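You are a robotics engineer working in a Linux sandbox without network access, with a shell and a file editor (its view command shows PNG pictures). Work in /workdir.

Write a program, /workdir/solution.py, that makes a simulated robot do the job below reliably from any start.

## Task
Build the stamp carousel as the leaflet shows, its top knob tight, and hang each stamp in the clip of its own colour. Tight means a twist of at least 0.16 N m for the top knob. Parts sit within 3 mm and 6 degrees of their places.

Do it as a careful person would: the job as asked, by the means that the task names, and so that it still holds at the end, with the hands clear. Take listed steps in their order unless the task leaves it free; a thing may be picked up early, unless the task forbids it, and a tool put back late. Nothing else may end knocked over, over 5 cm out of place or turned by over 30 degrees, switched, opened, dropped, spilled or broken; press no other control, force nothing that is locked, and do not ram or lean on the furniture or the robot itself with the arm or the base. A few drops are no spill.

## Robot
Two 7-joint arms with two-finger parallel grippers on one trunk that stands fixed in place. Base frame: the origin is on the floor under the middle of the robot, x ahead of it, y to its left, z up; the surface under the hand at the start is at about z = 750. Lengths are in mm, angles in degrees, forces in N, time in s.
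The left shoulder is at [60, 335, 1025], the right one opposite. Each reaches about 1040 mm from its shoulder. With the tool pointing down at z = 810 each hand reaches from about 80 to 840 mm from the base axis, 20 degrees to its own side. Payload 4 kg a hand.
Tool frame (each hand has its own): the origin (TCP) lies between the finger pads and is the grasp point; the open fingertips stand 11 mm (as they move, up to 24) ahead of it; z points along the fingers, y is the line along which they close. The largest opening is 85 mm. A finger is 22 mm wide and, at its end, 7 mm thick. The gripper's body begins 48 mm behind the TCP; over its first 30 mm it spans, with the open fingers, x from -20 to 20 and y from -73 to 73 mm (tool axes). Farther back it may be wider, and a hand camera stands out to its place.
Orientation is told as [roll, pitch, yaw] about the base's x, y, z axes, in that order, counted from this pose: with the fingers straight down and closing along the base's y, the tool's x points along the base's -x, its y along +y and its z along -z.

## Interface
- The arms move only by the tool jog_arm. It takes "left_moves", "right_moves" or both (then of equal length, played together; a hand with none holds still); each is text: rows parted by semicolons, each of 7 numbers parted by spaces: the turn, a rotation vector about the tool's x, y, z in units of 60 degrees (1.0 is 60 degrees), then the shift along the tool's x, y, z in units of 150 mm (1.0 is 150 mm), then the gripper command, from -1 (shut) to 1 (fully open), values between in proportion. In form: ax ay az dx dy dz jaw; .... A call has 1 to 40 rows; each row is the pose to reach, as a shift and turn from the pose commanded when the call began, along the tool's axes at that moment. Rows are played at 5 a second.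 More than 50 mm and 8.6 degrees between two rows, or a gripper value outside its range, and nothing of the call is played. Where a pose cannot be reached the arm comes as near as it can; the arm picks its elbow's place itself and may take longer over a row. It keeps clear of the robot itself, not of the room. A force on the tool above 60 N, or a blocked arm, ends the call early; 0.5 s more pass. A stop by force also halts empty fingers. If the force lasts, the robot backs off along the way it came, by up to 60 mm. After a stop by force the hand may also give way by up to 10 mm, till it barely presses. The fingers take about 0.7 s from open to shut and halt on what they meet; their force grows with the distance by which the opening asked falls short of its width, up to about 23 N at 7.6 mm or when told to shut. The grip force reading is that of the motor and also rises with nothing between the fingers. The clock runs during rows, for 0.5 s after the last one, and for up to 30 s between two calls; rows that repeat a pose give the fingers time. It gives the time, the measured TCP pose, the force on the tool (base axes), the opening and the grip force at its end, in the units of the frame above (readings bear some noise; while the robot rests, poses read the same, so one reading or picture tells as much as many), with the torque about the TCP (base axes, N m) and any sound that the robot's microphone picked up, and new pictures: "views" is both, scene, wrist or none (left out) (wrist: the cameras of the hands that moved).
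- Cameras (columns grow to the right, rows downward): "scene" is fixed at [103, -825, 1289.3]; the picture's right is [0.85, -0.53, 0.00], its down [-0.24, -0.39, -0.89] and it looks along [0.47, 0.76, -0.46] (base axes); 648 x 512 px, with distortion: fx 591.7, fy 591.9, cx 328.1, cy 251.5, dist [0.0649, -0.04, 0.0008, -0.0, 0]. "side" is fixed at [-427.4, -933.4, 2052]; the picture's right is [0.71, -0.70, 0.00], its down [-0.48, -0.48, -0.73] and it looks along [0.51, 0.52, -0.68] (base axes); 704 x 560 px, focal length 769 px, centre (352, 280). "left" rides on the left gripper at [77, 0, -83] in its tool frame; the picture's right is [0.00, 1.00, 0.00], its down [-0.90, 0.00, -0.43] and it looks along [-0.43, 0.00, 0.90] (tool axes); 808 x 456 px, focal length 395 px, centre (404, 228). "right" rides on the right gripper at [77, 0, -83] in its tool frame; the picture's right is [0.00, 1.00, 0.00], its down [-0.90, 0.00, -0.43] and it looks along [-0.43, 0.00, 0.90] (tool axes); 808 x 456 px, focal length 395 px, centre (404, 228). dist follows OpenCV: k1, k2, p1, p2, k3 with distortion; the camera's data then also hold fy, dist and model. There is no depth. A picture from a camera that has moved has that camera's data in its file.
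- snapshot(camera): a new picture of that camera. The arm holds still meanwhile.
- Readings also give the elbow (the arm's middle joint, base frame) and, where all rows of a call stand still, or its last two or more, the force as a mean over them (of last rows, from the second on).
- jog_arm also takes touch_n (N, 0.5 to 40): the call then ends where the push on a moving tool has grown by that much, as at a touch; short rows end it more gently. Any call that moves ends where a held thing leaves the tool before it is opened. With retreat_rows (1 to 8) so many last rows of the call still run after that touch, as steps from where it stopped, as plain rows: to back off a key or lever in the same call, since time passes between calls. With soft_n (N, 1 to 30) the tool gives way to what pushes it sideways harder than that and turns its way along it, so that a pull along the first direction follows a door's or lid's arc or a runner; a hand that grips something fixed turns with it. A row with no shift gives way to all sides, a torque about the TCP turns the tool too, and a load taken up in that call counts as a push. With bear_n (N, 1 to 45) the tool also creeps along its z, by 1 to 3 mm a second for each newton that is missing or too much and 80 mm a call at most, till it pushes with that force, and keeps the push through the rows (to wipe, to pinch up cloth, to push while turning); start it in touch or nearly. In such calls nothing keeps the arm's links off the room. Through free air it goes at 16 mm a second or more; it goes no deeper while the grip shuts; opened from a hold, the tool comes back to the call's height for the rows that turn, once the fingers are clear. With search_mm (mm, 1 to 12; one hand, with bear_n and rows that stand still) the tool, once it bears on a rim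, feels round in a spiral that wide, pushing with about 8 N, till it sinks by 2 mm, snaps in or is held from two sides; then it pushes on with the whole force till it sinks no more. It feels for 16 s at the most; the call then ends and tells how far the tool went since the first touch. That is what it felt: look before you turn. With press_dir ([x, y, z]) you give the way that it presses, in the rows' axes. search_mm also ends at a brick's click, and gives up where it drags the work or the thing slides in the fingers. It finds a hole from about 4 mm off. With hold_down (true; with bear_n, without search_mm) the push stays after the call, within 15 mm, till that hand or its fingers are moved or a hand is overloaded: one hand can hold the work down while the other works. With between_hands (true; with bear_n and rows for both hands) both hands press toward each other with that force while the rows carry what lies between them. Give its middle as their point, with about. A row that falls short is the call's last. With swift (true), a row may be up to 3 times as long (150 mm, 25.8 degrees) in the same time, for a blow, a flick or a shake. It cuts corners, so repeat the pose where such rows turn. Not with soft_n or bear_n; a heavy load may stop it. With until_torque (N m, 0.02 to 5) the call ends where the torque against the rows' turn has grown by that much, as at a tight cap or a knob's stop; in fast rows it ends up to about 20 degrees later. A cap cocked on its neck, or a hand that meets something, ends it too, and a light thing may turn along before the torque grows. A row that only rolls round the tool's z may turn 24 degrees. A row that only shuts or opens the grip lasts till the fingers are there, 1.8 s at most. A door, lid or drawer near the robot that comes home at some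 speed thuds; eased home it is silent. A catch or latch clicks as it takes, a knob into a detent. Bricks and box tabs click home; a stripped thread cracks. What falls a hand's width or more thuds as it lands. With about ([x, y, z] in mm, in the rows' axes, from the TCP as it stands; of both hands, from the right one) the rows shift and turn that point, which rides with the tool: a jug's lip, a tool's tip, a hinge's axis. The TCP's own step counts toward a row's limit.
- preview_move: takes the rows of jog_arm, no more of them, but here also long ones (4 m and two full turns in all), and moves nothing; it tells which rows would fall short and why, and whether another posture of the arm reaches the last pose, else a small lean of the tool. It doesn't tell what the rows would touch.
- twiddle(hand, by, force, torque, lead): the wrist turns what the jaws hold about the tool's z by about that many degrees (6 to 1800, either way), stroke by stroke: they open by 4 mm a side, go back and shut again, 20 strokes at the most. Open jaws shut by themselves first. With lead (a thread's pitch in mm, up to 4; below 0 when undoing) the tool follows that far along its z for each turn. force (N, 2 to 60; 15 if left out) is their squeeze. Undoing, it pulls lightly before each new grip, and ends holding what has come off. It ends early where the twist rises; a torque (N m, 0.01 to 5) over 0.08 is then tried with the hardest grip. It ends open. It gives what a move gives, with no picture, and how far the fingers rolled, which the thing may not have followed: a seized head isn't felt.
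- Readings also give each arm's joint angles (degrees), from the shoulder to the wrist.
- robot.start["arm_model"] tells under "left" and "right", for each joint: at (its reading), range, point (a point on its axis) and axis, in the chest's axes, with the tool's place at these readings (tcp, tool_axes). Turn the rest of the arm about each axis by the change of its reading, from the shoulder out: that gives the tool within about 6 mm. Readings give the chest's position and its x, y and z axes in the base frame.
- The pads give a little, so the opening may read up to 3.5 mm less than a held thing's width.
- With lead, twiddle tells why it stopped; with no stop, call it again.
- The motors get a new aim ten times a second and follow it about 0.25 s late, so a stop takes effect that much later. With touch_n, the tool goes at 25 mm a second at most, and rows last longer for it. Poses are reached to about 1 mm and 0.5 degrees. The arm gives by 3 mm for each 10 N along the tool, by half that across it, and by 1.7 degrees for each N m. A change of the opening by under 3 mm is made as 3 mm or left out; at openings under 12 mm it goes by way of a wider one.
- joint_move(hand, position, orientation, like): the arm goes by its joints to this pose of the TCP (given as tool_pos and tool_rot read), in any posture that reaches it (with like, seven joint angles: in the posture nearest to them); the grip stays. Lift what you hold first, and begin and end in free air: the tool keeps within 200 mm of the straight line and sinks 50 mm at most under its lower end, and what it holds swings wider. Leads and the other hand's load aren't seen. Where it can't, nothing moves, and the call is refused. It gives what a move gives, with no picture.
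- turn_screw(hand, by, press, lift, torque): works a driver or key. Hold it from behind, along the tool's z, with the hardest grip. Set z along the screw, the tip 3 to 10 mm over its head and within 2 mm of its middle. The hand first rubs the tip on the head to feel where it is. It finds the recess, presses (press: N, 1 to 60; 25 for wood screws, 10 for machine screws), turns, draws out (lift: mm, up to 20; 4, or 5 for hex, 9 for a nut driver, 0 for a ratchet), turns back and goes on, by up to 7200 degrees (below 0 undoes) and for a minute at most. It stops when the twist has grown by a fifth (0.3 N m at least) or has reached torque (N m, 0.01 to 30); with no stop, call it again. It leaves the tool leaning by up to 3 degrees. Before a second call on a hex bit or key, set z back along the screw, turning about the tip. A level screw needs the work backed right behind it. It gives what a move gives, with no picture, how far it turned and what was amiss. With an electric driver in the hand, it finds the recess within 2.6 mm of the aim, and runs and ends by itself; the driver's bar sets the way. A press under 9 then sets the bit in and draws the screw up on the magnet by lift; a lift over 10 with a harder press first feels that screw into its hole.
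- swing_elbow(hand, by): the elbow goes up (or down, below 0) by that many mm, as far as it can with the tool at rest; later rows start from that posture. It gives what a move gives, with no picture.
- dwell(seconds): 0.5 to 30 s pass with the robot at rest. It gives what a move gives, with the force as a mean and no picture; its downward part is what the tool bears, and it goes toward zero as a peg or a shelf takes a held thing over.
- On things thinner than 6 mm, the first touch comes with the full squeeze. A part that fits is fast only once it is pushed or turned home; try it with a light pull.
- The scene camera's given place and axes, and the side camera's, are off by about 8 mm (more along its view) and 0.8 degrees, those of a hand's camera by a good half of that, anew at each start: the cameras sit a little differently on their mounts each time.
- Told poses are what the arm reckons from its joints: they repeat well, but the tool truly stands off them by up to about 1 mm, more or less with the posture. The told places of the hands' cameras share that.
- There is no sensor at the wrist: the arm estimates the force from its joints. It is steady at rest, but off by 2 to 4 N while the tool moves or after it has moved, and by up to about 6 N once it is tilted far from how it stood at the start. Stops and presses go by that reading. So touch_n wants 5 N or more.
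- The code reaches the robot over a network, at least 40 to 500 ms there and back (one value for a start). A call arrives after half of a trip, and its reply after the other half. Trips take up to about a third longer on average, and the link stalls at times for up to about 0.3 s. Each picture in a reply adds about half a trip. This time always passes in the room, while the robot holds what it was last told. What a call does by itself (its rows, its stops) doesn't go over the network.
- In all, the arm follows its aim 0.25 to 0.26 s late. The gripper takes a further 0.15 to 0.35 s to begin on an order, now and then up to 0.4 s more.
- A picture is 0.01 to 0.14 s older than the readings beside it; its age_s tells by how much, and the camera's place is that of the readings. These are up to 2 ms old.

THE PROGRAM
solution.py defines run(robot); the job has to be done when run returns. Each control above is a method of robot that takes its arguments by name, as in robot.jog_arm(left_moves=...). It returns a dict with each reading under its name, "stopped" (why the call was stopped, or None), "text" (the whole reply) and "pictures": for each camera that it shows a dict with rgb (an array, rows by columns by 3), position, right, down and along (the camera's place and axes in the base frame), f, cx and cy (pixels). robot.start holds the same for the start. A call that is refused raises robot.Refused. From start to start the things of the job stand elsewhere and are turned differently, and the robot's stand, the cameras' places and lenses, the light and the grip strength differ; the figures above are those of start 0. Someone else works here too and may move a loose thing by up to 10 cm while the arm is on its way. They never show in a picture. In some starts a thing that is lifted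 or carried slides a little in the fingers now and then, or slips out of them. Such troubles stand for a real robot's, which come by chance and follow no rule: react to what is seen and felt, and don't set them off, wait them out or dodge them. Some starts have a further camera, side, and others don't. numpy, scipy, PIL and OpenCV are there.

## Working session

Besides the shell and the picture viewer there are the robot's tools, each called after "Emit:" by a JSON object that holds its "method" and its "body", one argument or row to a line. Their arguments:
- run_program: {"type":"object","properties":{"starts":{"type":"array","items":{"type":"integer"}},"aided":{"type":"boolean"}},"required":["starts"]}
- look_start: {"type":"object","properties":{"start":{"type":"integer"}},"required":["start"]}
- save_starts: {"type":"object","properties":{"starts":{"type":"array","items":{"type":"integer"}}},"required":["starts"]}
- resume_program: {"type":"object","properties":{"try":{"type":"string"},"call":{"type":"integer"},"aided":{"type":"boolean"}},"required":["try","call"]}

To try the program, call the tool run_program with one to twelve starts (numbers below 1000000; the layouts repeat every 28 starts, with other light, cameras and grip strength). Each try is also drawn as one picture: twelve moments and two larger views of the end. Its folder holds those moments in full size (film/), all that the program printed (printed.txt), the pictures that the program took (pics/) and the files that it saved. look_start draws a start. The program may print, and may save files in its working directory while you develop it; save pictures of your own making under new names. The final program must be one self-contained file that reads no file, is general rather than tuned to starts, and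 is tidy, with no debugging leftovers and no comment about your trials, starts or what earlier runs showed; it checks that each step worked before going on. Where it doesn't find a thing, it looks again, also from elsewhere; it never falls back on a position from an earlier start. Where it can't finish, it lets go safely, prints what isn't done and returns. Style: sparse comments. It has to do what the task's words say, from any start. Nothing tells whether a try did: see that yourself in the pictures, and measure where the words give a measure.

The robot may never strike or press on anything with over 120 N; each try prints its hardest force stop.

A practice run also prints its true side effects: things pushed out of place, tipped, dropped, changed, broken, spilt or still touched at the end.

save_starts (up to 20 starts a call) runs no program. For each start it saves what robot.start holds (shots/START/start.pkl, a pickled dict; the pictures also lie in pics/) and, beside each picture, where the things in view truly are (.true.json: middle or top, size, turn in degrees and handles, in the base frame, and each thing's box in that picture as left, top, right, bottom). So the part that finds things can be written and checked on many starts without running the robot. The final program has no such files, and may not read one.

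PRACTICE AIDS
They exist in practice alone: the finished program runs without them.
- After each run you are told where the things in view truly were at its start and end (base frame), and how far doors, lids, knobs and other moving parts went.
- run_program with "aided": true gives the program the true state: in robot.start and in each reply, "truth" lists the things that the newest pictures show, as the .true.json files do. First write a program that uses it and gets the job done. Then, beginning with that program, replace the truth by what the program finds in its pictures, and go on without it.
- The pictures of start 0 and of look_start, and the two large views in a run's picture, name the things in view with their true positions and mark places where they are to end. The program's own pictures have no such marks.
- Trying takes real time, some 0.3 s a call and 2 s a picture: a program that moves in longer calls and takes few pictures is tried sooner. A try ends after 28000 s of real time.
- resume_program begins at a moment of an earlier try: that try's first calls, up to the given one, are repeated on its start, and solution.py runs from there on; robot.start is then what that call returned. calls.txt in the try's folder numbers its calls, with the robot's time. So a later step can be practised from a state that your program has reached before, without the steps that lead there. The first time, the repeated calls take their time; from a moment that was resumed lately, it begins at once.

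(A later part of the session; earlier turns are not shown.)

Emit:
{"method": "run_program", "body": {
  "starts": [3,5,7,10,11,13,17,19,20,21,23,26],
  "aided": true
}}

```text
start 3: the program ran to its end; ended at 59 s after 26 calls; force stops 0; side effects: none; picture: runs/007_start3/film.png
truly, at the start (base frame, mm): carousel foot middle [462.0, 19.0, 834.0], turned 14.0 degrees; spindle sleeve middle [491.0, 117.0, 758.0], turned -3.0 degrees; large clip wheel middle [588.0, 323.0, 766.0], turned -7.0 degrees; red handled stamp middle [336.0, 331.0, 788.0], turned 90.0 degrees; yellow handled stamp middle [424.0, 354.0, 788.0], turned -166.0 degrees; green handled stamp middle [427.0, 297.0, 788.0], turned 40.0 degrees; blue handled stamp middle [547.0, 110.0, 762.0], turned -13.0 degrees; spindle sleeve middle [426.0, -165.0, 784.0], turned -93.0 degrees; small clip wheel middle [514.0, -293.0, 766.0], turned -46.0 degrees; pink handled stamp middle [367.0, -247.0, 783.0], turned 14.0 degrees; orange handled stamp middle [331.0, -200.0, 783.0], turned -68.0 degrees; teal handled stamp middle [310.0, -115.0, 762.0], turned 106.0 degrees; purple handled stamp middle [583.0, -194.0, 783.0], turned 77.0 degrees; top knob middle [309.0, -387.0, 764.0], turned 18.0 degrees; large stamp board middle [443.0, 256.0, 754.0], turned -90.0 degrees; small stamp board middle [450.0, -267.0, 754.0], turned -91.0 degrees
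truly, at the end (base frame, mm): carousel foot middle [462.0, 19.0, 834.0], turned 14.0 degrees; spindle sleeve middle [491.0, 117.0, 758.0], turned -3.0 degrees; large clip wheel middle [588.0, 323.0, 766.0], turned -7.0 degrees; red handled stamp middle [336.0, 331.0, 788.0], turned 90.0 degrees; yellow handled stamp middle [424.0, 354.0, 788.0], turned -166.0 degrees; green handled stamp middle [427.0, 297.0, 788.0], turned 40.0 degrees; blue handled stamp middle [547.0, 110.0, 762.0], turned -13.0 degrees; spindle sleeve middle [426.0, -165.0, 784.0], turned -93.0 degrees; small clip wheel middle [514.0, -293.0, 766.0], turned -46.0 degrees; pink handled stamp middle [367.0, -247.0, 783.0], turned 14.0 degrees; orange handled stamp middle [331.0, -200.0, 783.0], turned -68.0 degrees; teal handled stamp middle [310.0, -115.0, 762.0], turned 106.0 degrees; purple handled stamp middle [583.0, -194.0, 783.0], turned 77.0 degrees; top knob middle [309.0, -387.0, 764.0], turned 18.0 degrees; small stamp board middle [450.0, -267.0, 754.0], turned -91.0 degrees; large stamp board middle [443.0, 256.0, 754.0], turned -90.0 degrees

start 5: the program crashed; ended at 30 s after 13 calls; force stops 0; side effects: none; picture: runs/007_start5/film.png
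truly, at the start (base frame, mm): carousel foot middle [503.0, -77.0, 834.0], turned -133.0 degrees; spindle sleeve middle [468.0, 47.0, 776.0], turned -2.0 degrees; large clip wheel middle [510.0, 265.0, 766.0], turned 175.0 degrees; red handled stamp middle [235.0, 37.0, 762.0], turned 157.0 degrees; yellow handled stamp middle [245.0, 241.0, 784.0], turned -150.0 degrees; green handled stamp middle [290.0, 174.0, 788.0], turned -105.0 degrees; blue handled stamp middle [528.0, 122.0, 788.0], turned 147.0 degrees; spindle sleeve middle [537.0, -243.0, 776.0], turned -129.0 degrees; small clip wheel middle [493.0, -380.0, 766.0], turned 157.0 degrees; pink handled stamp middle [390.0, -417.0, 783.0], turned -81.0 degrees; orange handled stamp middle [263.0, -329.0, 783.0], turned -160.0 degrees; teal handled stamp middle [365.0, -356.0, 783.0], turned 82.0 degrees; purple handled stamp middle [263.0, -503.0, 762.0], turned 178.0 degrees; top knob middle [487.0, -254.0, 772.0], turned -89.0 degrees; small stamp board middle [373.0, -352.0, 754.0], turned -89.0 degrees; leaflet middle [773.0, -376.0, 883.0], turned -96.0 degrees
truly, at the end (base frame, mm): carousel foot middle [503.0, -77.0, 834.0], turned -133.0 degrees; spindle sleeve middle [468.0, 47.0, 776.0], turned -2.0 degrees; large clip wheel middle [510.0, 265.0, 766.0], turned 175.0 degrees; red handled stamp middle [235.0, 37.0, 762.0], turned 157.0 degrees; yellow handled stamp middle [245.0, 241.0, 784.0], turned -150.0 degrees; green handled stamp middle [290.0, 174.0, 788.0], turned -105.0 degrees; blue handled stamp middle [528.0, 122.0, 788.0], turned 147.0 degrees; spindle sleeve middle [537.0, -243.0, 776.0], turned -129.0 degrees; small clip wheel middle [493.0, -380.0, 766.0], turned 157.0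 degrees; pink handled stamp middle [390.0, -417.0, 783.0], turned -81.0 degrees; orange handled stamp middle [263.0, -329.0, 783.0], turned -160.0 degrees; teal handled stamp middle [365.0, -356.0, 783.0], turned 82.0 degrees; purple handled stamp middle [263.0, -503.0, 762.0], turned 178.0 degrees; top knob middle [487.0, -254.0, 772.0], turned -89.0 degrees; small stamp board middle [373.0, -352.0, 754.0], turned -89.0 degrees; leaflet middle [773.0, -376.0, 883.0], turned -96.0 degrees
Traceback (most recent call last):
  File "solution.py", line 218, in run
    try: a.jump(g)
         ~~~~~~^^^
  File "solution.py", line 199, in jump
    if q is None: q = self.best(goal)
                      ~~~~~~~~~^^^^^^
  File "solution.py", line 197, in best
    return min(Q, key=lambda q: abs(q[2]) + 3 * max(0, 15 - self.chain.margin(q)))
ValueError: min() iterable argument is empty

start 7: the program ran to its end; ended at 66 s after 26 calls; force stops 0; side effects: none; picture: runs/007_start7/film.png
truly, at the start (base frame, mm): carousel foot middle [566.0, 30.0, 834.0], turned -15.0 degrees; spindle sleeve middle [630.0, 166.0, 784.0], turned 97.0 degrees; large clip wheel middle [582.0, 354.0, 766.0], turned 38.0 degrees; red handled stamp middle [438.0, 135.0, 785.0], turned -57.0 degrees; yellow handled stamp middle [393.0, 403.0, 762.0], turned -171.0 degrees; green handled stamp middle [541.0, 108.0, 767.0], turned -160.0 degrees; blue handled stamp middle [376.0, 270.0, 784.0], turned 146.0 degrees; spindle sleeve middle [358.0, -166.0, 776.0], turned 118.0 degrees; small clip wheel middle [446.0, -326.0, 766.0], turned -150.0 degrees; pink handled stamp middle [456.0, -221.0, 783.0], turned 13.0 degrees; orange handled stamp middle [490.0, -167.0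, 783.0], turned -68.0 degrees; teal handled stamp middle [573.0, -146.0, 783.0], turned -85.0 degrees; purple handled stamp middle [417.0, -159.0, 783.0], turned -64.0 degrees; top knob middle [636.0, -145.0, 772.0], turned 158.0 degrees; small stamp board middle [551.0, -232.0, 754.0], turned -76.0 degrees; large stamp board middle [536.0, 263.0, 754.0], turned -86.0 degrees
truly, at the end (base frame, mm): carousel foot middle [566.0, 30.0, 834.0], turned -15.0 degrees; spindle sleeve middle [630.0, 166.0, 784.0], turned 97.0 degrees; large clip wheel middle [582.0, 354.0, 766.0], turned 38.0 degrees; red handled stamp middle [438.0, 135.0, 785.0], turned -57.0 degrees; yellow handled stamp middle [393.0, 403.0, 762.0], turned -171.0 degrees; green handled stamp middle [541.0, 108.0, 767.0], turned -160.0 degrees; blue handled stamp middle [376.0, 270.0, 784.0], turned 146.0 degrees; spindle sleeve middle [358.0, -166.0, 776.0], turned 118.0 degrees; small clip wheel middle [446.0, -326.0, 766.0], turned -150.0 degrees; pink handled stamp middle [456.0, -221.0, 783.0], turned 13.0 degrees; orange handled stamp middle [490.0, -167.0, 783.0], turned -68.0 degrees; teal handled stamp middle [573.0, -146.0, 783.0], turned -85.0 degrees; purple handled stamp middle [417.0, -159.0, 783.0], turned -64.0 degrees; top knob middle [636.0, -145.0, 772.0], turned 158.0 degrees; large stamp board middle [536.0, 263.0, 754.0], turned -86.0 degrees; small stamp board middle [551.0, -232.0, 754.0], turned -76.0 degrees

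start 10: the program ran to its end; ended at 82 s after 26 calls; force stops 0; side effects: none; picture: runs/007_start10/film.png
truly, at the start (base frame, mm): carousel foot middle [637.0, -82.0, 834.0], turned -124.0 degrees; spindle sleeve middle [475.0, 94.0, 776.0], turned 148.0 degrees; large clip wheel middle [597.0, 292.0, 766.0], turned -103.0 degrees; red handled stamp middle [408.0, 318.0, 786.0], turned 149.0 degrees; yellow handled stamp middle [353.0, 119.0, 780.0], turned -124.0 degrees; green handled stamp middle [455.0, 197.0, 788.0], turned 65.0 degrees; blue handled stamp middle [605.0, 100.0, 762.0], turned -2.0 degrees; spindle sleeve middle [452.0, -242.0, 784.0], turned -174.0 degrees; small clip wheel middle [646.0, -347.0, 766.0], turned -99.0 degrees; pink handled stamp middle [558.0, -336.0, 783.0], turned 48.0 degrees; orange handled stamp middle [472.0, -382.0, 783.0], turned 122.0 degrees; teal handled stamp middle [423.0, -199.0, 783.0], turned 109.0 degrees; purple handled stamp middle [351.0, -325.0, 775.0], turned 175.0 degrees; top knob middle [611.0, -209.0, 772.0], turned -80.0 degrees; small stamp board middle [505.0, -301.0, 754.0], turned -90.0 degrees; large stamp board middle [562.0, 242.0, 754.0], turned -85.0 degrees
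truly, at the end (base frame, mm): carousel foot middle [637.0, -82.0, 834.0], turned -124.0 degrees; spindle sleeve middle [475.0, 94.0, 776.0], turned 148.0 degrees; large clip wheel middle [597.0, 292.0, 766.0], turned -103.0 degrees; red handled stamp middle [408.0, 318.0, 786.0], turned 149.0 degrees; yellow handled stamp middle [353.0, 119.0, 780.0], turned -124.0 degrees; green handled stamp middle [455.0, 197.0, 788.0], turned 65.0 degrees; blue handled stamp middle [605.0, 100.0, 762.0], turned -2.0 degrees; spindle sleeve middle [452.0, -242.0, 784.0], turned -174.0 degrees; small clip wheel middle [646.0, -347.0, 766.0], turned -99.0 degrees; pink handled stamp middle [558.0, -336.0, 783.0], turned 48.0 degrees; orange handled stamp middle [472.0, -382.0, 783.0], turned 122.0 degrees; teal handled stamp middle [423.0, -199.0, 783.0], turned 109.0 degrees; purple handled stamp middle [351.0, -325.0, 775.0], turned 175.0 degrees; top knob middle [611.0, -209.0, 772.0], turned -80.0 degrees; small stamp board middle [505.0, -301.0, 754.0], turned -90.0 degrees; large stamp board middle [562.0, 242.0, 754.0], turned -85.0 degrees

start 11: the program ran to its end; ended at 64 s after 26 calls; force stops 0; side effects: none; picture: runs/007_start11/film.png
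truly, at the start (base frame, mm): carousel foot middle [624.0, -40.0, 834.0], turned 92.0 degrees; spindle sleeve middle [634.0, 64.0, 758.0], turned 173.0 degrees; large clip wheel middle [614.0, 321.0, 766.0], turned 8.0 degrees; red handled stamp middle [462.0, 298.0, 788.0], turned 91.0 degrees; yellow handled stamp middle [364.0, 153.0, 762.0], turned -60.0 degrees; green handled stamp middle [551.0, 60.0, 762.0], turned -154.0 degrees; blue handled stamp middle [455.0, 233.0, 788.0], turned -47.0 degrees; spindle sleeve middle [442.0, -331.0, 784.0], turned 49.0 degrees; small clip wheel middle [590.0, -346.0, 766.0], turned 155.0 degrees; pink handled stamp middle [489.0, -176.0, 762.0], turned 66.0 degrees; orange handled stamp middle [417.0, -433.0, 783.0], turned -84.0 degrees; teal handled stamp middle [354.0, -363.0, 783.0], turned 115.0 degrees; purple handled stamp middle [374.0, -192.0, 775.0], turned -133.0 degrees; top knob middle [659.0, -204.0, 764.0], turned -5.0 degrees; large stamp board middle [555.0, 214.0, 754.0], turned -97.0 degrees; small stamp board middle [487.0, -330.0, 754.0], turned -88.0 degrees
truly, at the end (base frame, mm): carousel foot middle [624.0, -40.0, 834.0], turned 92.0 degrees; spindle sleeve middle [634.0, 64.0, 758.0], turned 173.0 degrees; large clip wheel middle [614.0, 321.0, 766.0], turned 8.0 degrees; red handled stamp middle [462.0, 298.0, 788.0], turned 91.0 degrees; yellow handled stamp middle [364.0, 153.0, 762.0], turned -60.0 degrees; green handled stamp middle [551.0, 60.0, 762.0], turned -154.0 degrees; blue handled stamp middle [455.0, 233.0, 788.0], turned -47.0 degrees; spindle sleeve middle [442.0, -331.0, 784.0], turned 49.0 degrees; small clip wheel middle [590.0, -346.0, 766.0], turned 155.0 degrees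; pink handled stamp middle [489.0, -176.0, 762.0], turned 66.0 degrees; orange handled stamp middle [417.0, -433.0, 783.0], turned -84.0 degrees; teal handled stamp middle [354.0, -363.0, 783.0], turned 115.0 degrees; purple handled stamp middle [374.0, -192.0, 775.0], turned -133.0 degrees; top knob middle [659.0, -204.0, 764.0], turned -5.0 degrees; small stamp board middle [487.0, -330.0, 754.0], turned -88.0 degrees; large stamp board middle [555.0, 214.0, 754.0], turned -97.0 degrees

start 13: the program ran to its end; ended at 68 s after 26 calls; force stops 0; side effects: none; picture: runs/007_start13/film.png
truly, at the start (base frame, mm): carousel foot middle [429.0, 19.0, 834.0], turned -164.0 degrees; spindle sleeve middle [439.0, 164.0, 784.0], turned 96.0 degrees; large clip wheel middle [516.0, 362.0, 766.0], turned -6.0 degrees; red handled stamp middle [282.0, 416.0, 762.0], turned -8.0 degrees; yellow handled stamp middle [370.0, 204.0, 788.0], turned -90.0 degrees; green handled stamp middle [356.0, 108.0, 762.0], turned -163.0 degrees; blue handled stamp middle [517.0, 146.0, 780.0], turned 179.0 degrees; spindle sleeve middle [506.0, -147.0, 776.0], turned 120.0 degrees; small clip wheel middle [541.0, -318.0, 766.0], turned 93.0 degrees; pink handled stamp middle [330.0, -161.0, 783.0], turned 134.0 degrees; orange handled stamp middle [301.0, -282.0, 783.0], turned 90.0 degrees; teal handled stamp middle [441.0, -257.0, 783.0], turned 47.0 degrees; purple handled stamp middle [433.0, -349.0, 783.0], turned 130.0 degrees; top knob middle [307.0, -216.0, 772.0], turned -64.0 degrees; small stamp board middle [424.0, -260.0, 754.0], turned -91.0 degrees; leaflet middle [778.0, -266.0, 883.0], turned -91.0 degrees
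truly, at the end (base frame, mm): carousel foot middle [429.0, 19.0, 834.0], turned -164.0 degrees; spindle sleeve middle [439.0, 164.0, 784.0], turned 96.0 degrees; large clip wheel middle [516.0, 362.0, 766.0], turned -6.0 degrees; red handled stamp middle [282.0, 416.0, 762.0], turned -8.0 degrees; yellow handled stamp middle [370.0, 204.0, 788.0], turned -90.0 degrees; green handled stamp middle [356.0, 108.0, 762.0], turned -163.0 degrees; blue handled stamp middle [517.0, 146.0, 780.0], turned 179.0 degrees; spindle sleeve middle [506.0, -147.0, 776.0], turned 120.0 degrees; small clip wheel middle [541.0, -318.0, 766.0], turned 93.0 degrees; pink handled stamp middle [330.0, -161.0, 783.0], turned 134.0 degrees; orange handled stamp middle [301.0, -282.0, 783.0], turned 90.0 degrees; teal handled stamp middle [441.0, -257.0, 783.0], turned 47.0 degrees; purple handled stamp middle [433.0, -349.0, 783.0], turned 130.0 degrees; top knob middle [307.0, -216.0, 772.0], turned -64.0 degrees; large stamp board middle [384.0, 261.0, 754.0], turned -88.0 degrees; small stamp board middle [424.0, -260.0, 754.0], turned -91.0 degrees

start 17: the program ran to its end; ended at 70 s after 26 calls; force stops 0; side effects: none; picture: runs/007_start17/film.png
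truly, at the start (base frame, mm): carousel foot middle [497.0, -139.0, 834.0], turned -122.0 degrees; spindle sleeve middle [443.0, 51.0, 758.0], turned 3.0 degrees; large clip wheel middle [544.0, 183.0, 766.0], turned -178.0 degrees; red handled stamp middle [435.0, 149.0, 788.0], turned 116.0 degrees; yellow handled stamp middle [405.0, 232.0, 788.0], turned -95.0 degrees; green handled stamp middle [383.0, 47.0, 764.0], turned -134.0 degrees; blue handled stamp middle [505.0, 60.0, 784.0], turned 54.0 degrees; spindle sleeve middle [491.0, -358.0, 784.0], turned -34.0 degrees; small clip wheel middle [591.0, -432.0, 766.0], turned 85.0 degrees; pink handled stamp middle [325.0, -383.0, 783.0], turned -91.0 degrees; orange handled stamp middle [326.0, -443.0, 783.0], turned -44.0 degrees; teal handled stamp middle [402.0, -215.0, 762.0], turned 92.0 degrees; purple handled stamp middle [337.0, -312.0, 783.0], turned 164.0 degrees; top knob middle [558.0, -270.0, 772.0], turned 124.0 degrees; small stamp board middle [458.0, -367.0, 754.0], turned -89.0 degrees; napkin middle [541.0, -638.0, 770.0], its own corners [[513.0, -718.0, 750.0], [414.0, -612.0, 750.0], [578.0, -507.0, 750.0], [681.0, -594.0, 750.0]], 36% lying open
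truly, at the end (base frame, mm): carousel foot middle [497.0, -139.0, 834.0], turned -122.0 degrees; spindle sleeve middle [443.0, 51.0, 758.0], turned 3.0 degrees; large clip wheel middle [544.0, 183.0, 766.0], turned -178.0 degrees; red handled stamp middle [435.0, 149.0, 788.0], turned 116.0 degrees; yellow handled stamp middle [405.0, 232.0, 788.0], turned -95.0 degrees; green handled stamp middle [383.0, 47.0, 764.0], turned -134.0 degrees; blue handled stamp middle [505.0, 60.0, 784.0], turned 54.0 degrees; spindle sleeve middle [491.0, -358.0, 784.0], turned -34.0 degrees; small clip wheel middle [591.0, -432.0, 766.0], turned 85.0 degrees; pink handled stamp middle [325.0, -383.0, 783.0], turned -91.0 degrees; orange handled stamp middle [326.0, -443.0, 783.0], turned -44.0 degrees; teal handled stamp middle [402.0, -215.0, 762.0], turned 92.0 degrees; purple handled stamp middle [337.0, -312.0, 783.0], turned 164.0 degrees; top knob middle [558.0, -270.0, 772.0], turned 124.0 degrees; small stamp board middle [458.0, -367.0, 754.0], turned -89.0 degrees; large stamp board middle [446.0, 188.0, 754.0], turned -89.0 degrees

start 19: the program ran to its end; ended at 62 s after 26 calls; force stops 0; side effects: none; picture: runs/007_start19/film.png
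truly, at the start (base frame, mm): carousel foot middle [491.0, 49.0, 834.0], turned -115.0 degrees; spindle sleeve middle [505.0, 230.0, 784.0], turned -67.0 degrees; large clip wheel middle [515.0, 379.0, 766.0], turned 1.0 degrees; red handled stamp middle [359.0, 155.0, 762.0], turned -154.0 degrees; yellow handled stamp middle [365.0, 370.0, 788.0], turned -132.0 degrees; green handled stamp middle [231.0, 387.0, 762.0], turned -128.0 degrees; blue handled stamp middle [391.0, 276.0, 788.0], turned 161.0 degrees; spindle sleeve middle [484.0, -242.0, 784.0], turned -30.0 degrees; small clip wheel middle [490.0, -329.0, 766.0], turned 99.0 degrees; pink handled stamp middle [326.0, -171.0, 783.0], turned -12.0 degrees; orange handled stamp middle [336.0, -366.0, 783.0], turned -111.0 degrees; teal handled stamp middle [374.0, -142.0, 775.0], turned 120.0 degrees; purple handled stamp middle [400.0, -263.0, 783.0], turned -39.0 degrees; top knob middle [538.0, -238.0, 772.0], turned 114.0 degrees; small stamp board middle [424.0, -271.0, 754.0], turned -88.0 degrees; large stamp board middle [403.0, 299.0, 754.0], turned -98.0 degrees
truly, at the end (base frame, mm): carousel foot middle [491.0, 49.0, 834.0], turned -115.0 degrees; spindle sleeve middle [505.0, 230.0, 784.0], turned -67.0 degrees; large clip wheel middle [515.0, 379.0, 766.0], turned 1.0 degrees; red handled stamp middle [359.0, 155.0, 762.0], turned -154.0 degrees; yellow handled stamp middle [365.0, 370.0, 788.0], turned -132.0 degrees; green handled stamp middle [231.0, 387.0, 762.0], turned -128.0 degrees; blue handled stamp middle [391.0, 276.0, 788.0], turned 161.0 degrees; spindle sleeve middle [484.0, -242.0, 784.0], turned -30.0 degrees; small clip wheel middle [490.0, -329.0, 766.0], turned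 99.0 degrees; pink handled stamp middle [326.0, -171.0, 783.0], turned -12.0 degrees; orange handled stamp middle [336.0, -366.0, 783.0], turned -111.0 degrees; teal handled stamp middle [374.0, -142.0, 775.0], turned 120.0 degrees; purple handled stamp middle [400.0, -263.0, 783.0], turned -39.0 degrees; top knob middle [538.0, -238.0, 772.0], turned 114.0 degrees; large stamp board middle [403.0, 299.0, 754.0], turned -98.0 degrees; small stamp board middle [424.0, -271.0, 754.0], turned -88.0 degrees

start 20: the program ran to its end; ended at 64 s after 26 calls; force stops 0; side effects: none; picture: runs/007_start20/film.png
truly, at the start (base frame, mm): carousel foot middle [526.0, -8.0, 834.0], turned 154.0 degrees; spindle sleeve middle [433.0, 133.0, 758.0], turned -13.0 degrees; large clip wheel middle [571.0, 317.0, 766.0], turned -107.0 degrees; red handled stamp middle [484.0, 121.0, 764.0], turned 122.0 degrees; yellow handled stamp middle [284.0, 159.0, 762.0], turned 125.0 degrees; green handled stamp middle [376.0, 282.0, 788.0], turned -54.0 degrees; blue handled stamp middle [482.0, 213.0, 788.0], turned -98.0 degrees; spindle sleeve middle [337.0, -387.0, 776.0], turned -170.0 degrees; small clip wheel middle [585.0, -260.0, 766.0], turned -13.0 degrees; pink handled stamp middle [443.0, -156.0, 783.0], turned -134.0 degrees; orange handled stamp middle [310.0, -285.0, 762.0], turned -7.0 degrees; teal handled stamp middle [330.0, -184.0, 762.0], turned -96.0 degrees; purple handled stamp middle [362.0, -378.0, 762.0], turned -19.0 degrees; top knob middle [438.0, -312.0, 772.0], turned -94.0 degrees; large stamp board middle [455.0, 271.0, 754.0], turned -103.0 degrees; small stamp board middle [501.0, -262.0, 754.0], turned -101.0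 degrees
truly, at the end (base frame, mm): carousel foot middle [526.0, -8.0, 834.0], turned 154.0 degrees; spindle sleeve middle [433.0, 133.0, 758.0], turned -13.0 degrees; large clip wheel middle [571.0, 317.0, 766.0], turned -107.0 degrees; red handled stamp middle [484.0, 121.0, 764.0], turned 122.0 degrees; yellow handled stamp middle [284.0, 159.0, 762.0], turned 125.0 degrees; green handled stamp middle [376.0, 282.0, 788.0], turned -54.0 degrees; blue handled stamp middle [482.0, 213.0, 788.0], turned -98.0 degrees; spindle sleeve middle [337.0, -387.0, 776.0], turned -170.0 degrees; small clip wheel middle [585.0, -260.0, 766.0], turned -13.0 degrees; pink handled stamp middle [443.0, -156.0, 783.0], turned -134.0 degrees; orange handled stamp middle [310.0, -285.0, 762.0], turned -7.0 degrees; teal handled stamp middle [330.0, -184.0, 762.0], turned -96.0 degrees; purple handled stamp middle [362.0, -378.0, 762.0], turned -19.0 degrees; top knob middle [438.0, -312.0, 772.0], turned -94.0 degrees; large stamp board middle [455.0, 271.0, 754.0], turned -103.0 degrees; small stamp board middle [501.0, -262.0, 754.0], turned -101.0 degrees

start 21: the program ran to its end; ended at 86 s after 26 calls; force stops 0; side effects: none; picture: runs/007_start21/film.png
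truly, at the start (base frame, mm): carousel foot middle [430.0, -124.0, 834.0], turned -47.0 degrees; spindle sleeve middle [553.0, 43.0, 776.0], turned -7.0 degrees; large clip wheel middle [450.0, 284.0, 765.0], turned -26.0 degrees; red handled stamp middle [270.0, 206.0, 788.0], turned 112.0 degrees; yellow handled stamp middle [474.0, 9.0, 762.0], turned -160.0 degrees; green handled stamp middle [264.0, 113.0, 788.0], turned 135.0 degrees; blue handled stamp middle [295.0, 294.0, 784.0], turned 121.0 degrees; spindle sleeve middle [376.0, -491.0, 758.0], turned -178.0 degrees; small clip wheel middle [525.0, -396.0, 766.0], turned 30.0 degrees; pink handled stamp middle [331.0, -261.0, 783.0], turned -61.0 degrees; orange handled stamp middle [526.0, -247.0, 783.0], turned -175.0 degrees; teal handled stamp middle [429.0, -297.0, 783.0], turned 97.0 degrees; purple handled stamp middle [395.0, -349.0, 783.0], turned 124.0 degrees; top knob middle [261.0, -242.0, 764.0], turned 38.0 degrees; large stamp board middle [392.0, 166.0, 754.0], turned -91.0 degrees; small stamp board middle [417.0, -349.0, 754.0], turned -88.0 degrees
truly, at the end (base frame, mm): carousel foot middle [430.0, -124.0, 834.0], turned -47.0 degrees; spindle sleeve middle [553.0, 43.0, 776.0], turned -7.0 degrees; large clip wheel middle [450.0, 284.0, 765.0], turned -26.0 degrees; red handled stamp middle [270.0, 206.0, 788.0], turned 112.0 degrees; yellow handled stamp middle [474.0, 9.0, 762.0], turned -160.0 degrees; green handled stamp middle [264.0, 113.0, 788.0], turned 135.0 degrees; blue handled stamp middle [295.0, 294.0, 784.0], turned 121.0 degrees; spindle sleeve middle [376.0, -491.0, 758.0], turned -178.0 degrees; small clip wheel middle [525.0, -396.0, 766.0], turned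 30.0 degrees; pink handled stamp middle [331.0, -261.0, 783.0], turned -61.0 degrees; orange handled stamp middle [526.0, -247.0, 783.0], turned -175.0 degrees; teal handled stamp middle [429.0, -297.0, 783.0], turned 97.0 degrees; purple handled stamp middle [395.0, -349.0, 783.0], turned 124.0 degrees; top knob middle [261.0, -242.0, 764.0], turned 38.0 degrees; small stamp board middle [417.0, -349.0, 754.0], turned -88.0 degrees; large stamp board middle [392.0, 166.0, 754.0], turned -91.0 degrees

start 23: the program ran to its end; ended at 56 s after 26 calls; force stops 0; side effects: none; picture: runs/007_start23/film.png
truly, at the start (base frame, mm): carousel foot middle [603.0, 44.0, 834.0], turned -14.0 degrees; spindle sleeve middle [653.0, 147.0, 776.0], turned 74.0 degrees; large clip wheel middle [638.0, 324.0, 765.0], turned -127.0 degrees; red handled stamp middle [387.0, 338.0, 788.0], turned -130.0 degrees; yellow handled stamp middle [497.0, 380.0, 784.0], turned -71.0 degrees; green handled stamp middle [379.0, 222.0, 788.0], turned 96.0 degrees; blue handled stamp middle [452.0, 209.0, 788.0], turned -90.0 degrees; spindle sleeve middle [514.0, -114.0, 758.0], turned -3.0 degrees; small clip wheel middle [560.0, -309.0, 766.0], turned 38.0 degrees; pink handled stamp middle [375.0, -326.0, 783.0], turned -41.0 degrees; orange handled stamp middle [361.0, -389.0, 775.0], turned -145.0 degrees; teal handled stamp middle [382.0, -267.0, 783.0], turned -180.0 degrees; purple handled stamp middle [662.0, -113.0, 762.0], turned 74.0 degrees; top knob middle [414.0, -131.0, 763.0], turned 179.0 degrees; small stamp board middle [488.0, -257.0, 754.0], turned -92.0 degrees; large stamp board middle [490.0, 256.0, 754.0], turned -88.0 degrees
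truly, at the end (base frame, mm): carousel foot middle [603.0, 44.0, 834.0], turned -14.0 degrees; spindle sleeve middle [653.0, 147.0, 776.0], turned 74.0 degrees; large clip wheel middle [638.0, 324.0, 765.0], turned -127.0 degrees; red handled stamp middle [387.0, 338.0, 788.0], turned -130.0 degrees; yellow handled stamp middle [497.0, 380.0, 784.0], turned -71.0 degrees; green handled stamp middle [379.0, 222.0, 788.0], turned 96.0 degrees; blue handled stamp middle [452.0, 209.0, 788.0], turned -90.0 degrees; spindle sleeve middle [514.0, -114.0, 758.0], turned -3.0 degrees; small clip wheel middle [560.0, -309.0, 766.0], turned 38.0 degrees; pink handled stamp middle [375.0, -326.0, 783.0], turned -41.0 degrees; orange handled stamp middle [361.0, -389.0, 775.0], turned -145.0 degrees; teal handled stamp middle [382.0, -267.0, 783.0], turned -180.0 degrees; purple handled stamp middle [662.0, -113.0, 762.0], turned 74.0 degrees; top knob middle [414.0, -131.0, 763.0], turned 179.0 degrees; small stamp board middle [488.0, -257.0, 754.0], turned -92.0 degrees; large stamp board middle [490.0, 256.0, 754.0], turned -88.0 degrees

start 26: the program ran to its end; ended at 69 s after 26 calls; force stops 0; side effects: none; picture: runs/007_start26/film.png
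truly, at the start (base frame, mm): carousel foot middle [546.0, 31.0, 834.0], turned -25.0 degrees; spindle sleeve middle [435.0, 203.0, 784.0], turned -72.0 degrees; large clip wheel middle [609.0, 316.0, 765.0], turned 167.0 degrees; red handled stamp middle [333.0, 390.0, 788.0], turned -139.0 degrees; yellow handled stamp middle [413.0, 437.0, 780.0], turned 33.0 degrees; green handled stamp middle [334.0, 267.0, 788.0], turned 20.0 degrees; blue handled stamp middle [303.0, 195.0, 786.0], turned -18.0 degrees; spindle sleeve middle [363.0, -149.0, 758.0], turned 88.0 degrees; small clip wheel middle [554.0, -242.0, 766.0], turned -91.0 degrees; pink handled stamp middle [439.0, -305.0, 783.0], turned 165.0 degrees; orange handled stamp middle [477.0, -93.0, 775.0], turned 100.0 degrees; teal handled stamp middle [348.0, -38.0, 775.0], turned 11.0 degrees; purple handled stamp middle [434.0, -219.0, 783.0], turned -18.0 degrees; top knob middle [443.0, -152.0, 772.0], turned 46.0 degrees; small stamp board middle [530.0, -228.0, 754.0], turned -90.0 degrees; large stamp board middle [453.0, 282.0, 754.0], turned -92.0 degrees
truly, at the end (base frame, mm): carousel foot middle [546.0, 31.0, 834.0], turned -25.0 degrees; spindle sleeve middle [435.0, 203.0, 784.0], turned -72.0 degrees; large clip wheel middle [609.0, 316.0, 765.0], turned 167.0 degrees; red handled stamp middle [333.0, 390.0, 788.0], turned -139.0 degrees; yellow handled stamp middle [413.0, 437.0, 780.0], turned 33.0 degrees; green handled stamp middle [334.0, 267.0, 788.0], turned 20.0 degrees; blue handled stamp middle [303.0, 195.0, 786.0], turned -18.0 degrees; spindle sleeve middle [363.0, -149.0, 758.0], turned 88.0 degrees; small clip wheel middle [554.0, -242.0, 766.0], turned -91.0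 degrees; pink handled stamp middle [439.0, -305.0, 783.0], turned 165.0 degrees; orange handled stamp middle [477.0, -93.0, 775.0], turned 100.0 degrees; teal handled stamp middle [348.0, -38.0, 775.0], turned 11.0 degrees; purple handled stamp middle [434.0, -219.0, 783.0], turned -18.0 degrees; top knob middle [443.0, -152.0, 772.0], turned 46.0 degrees; large stamp board middle [453.0, 282.0, 754.0], turned -92.0 degrees; napkin middle [541.0, -488.0, 770.0], its own corners [[514.0, -568.0, 750.0], [414.0, -462.0, 750.0], [578.0, -356.0, 750.0], [681.0, -444.0, 750.0]], 36% lying open
```

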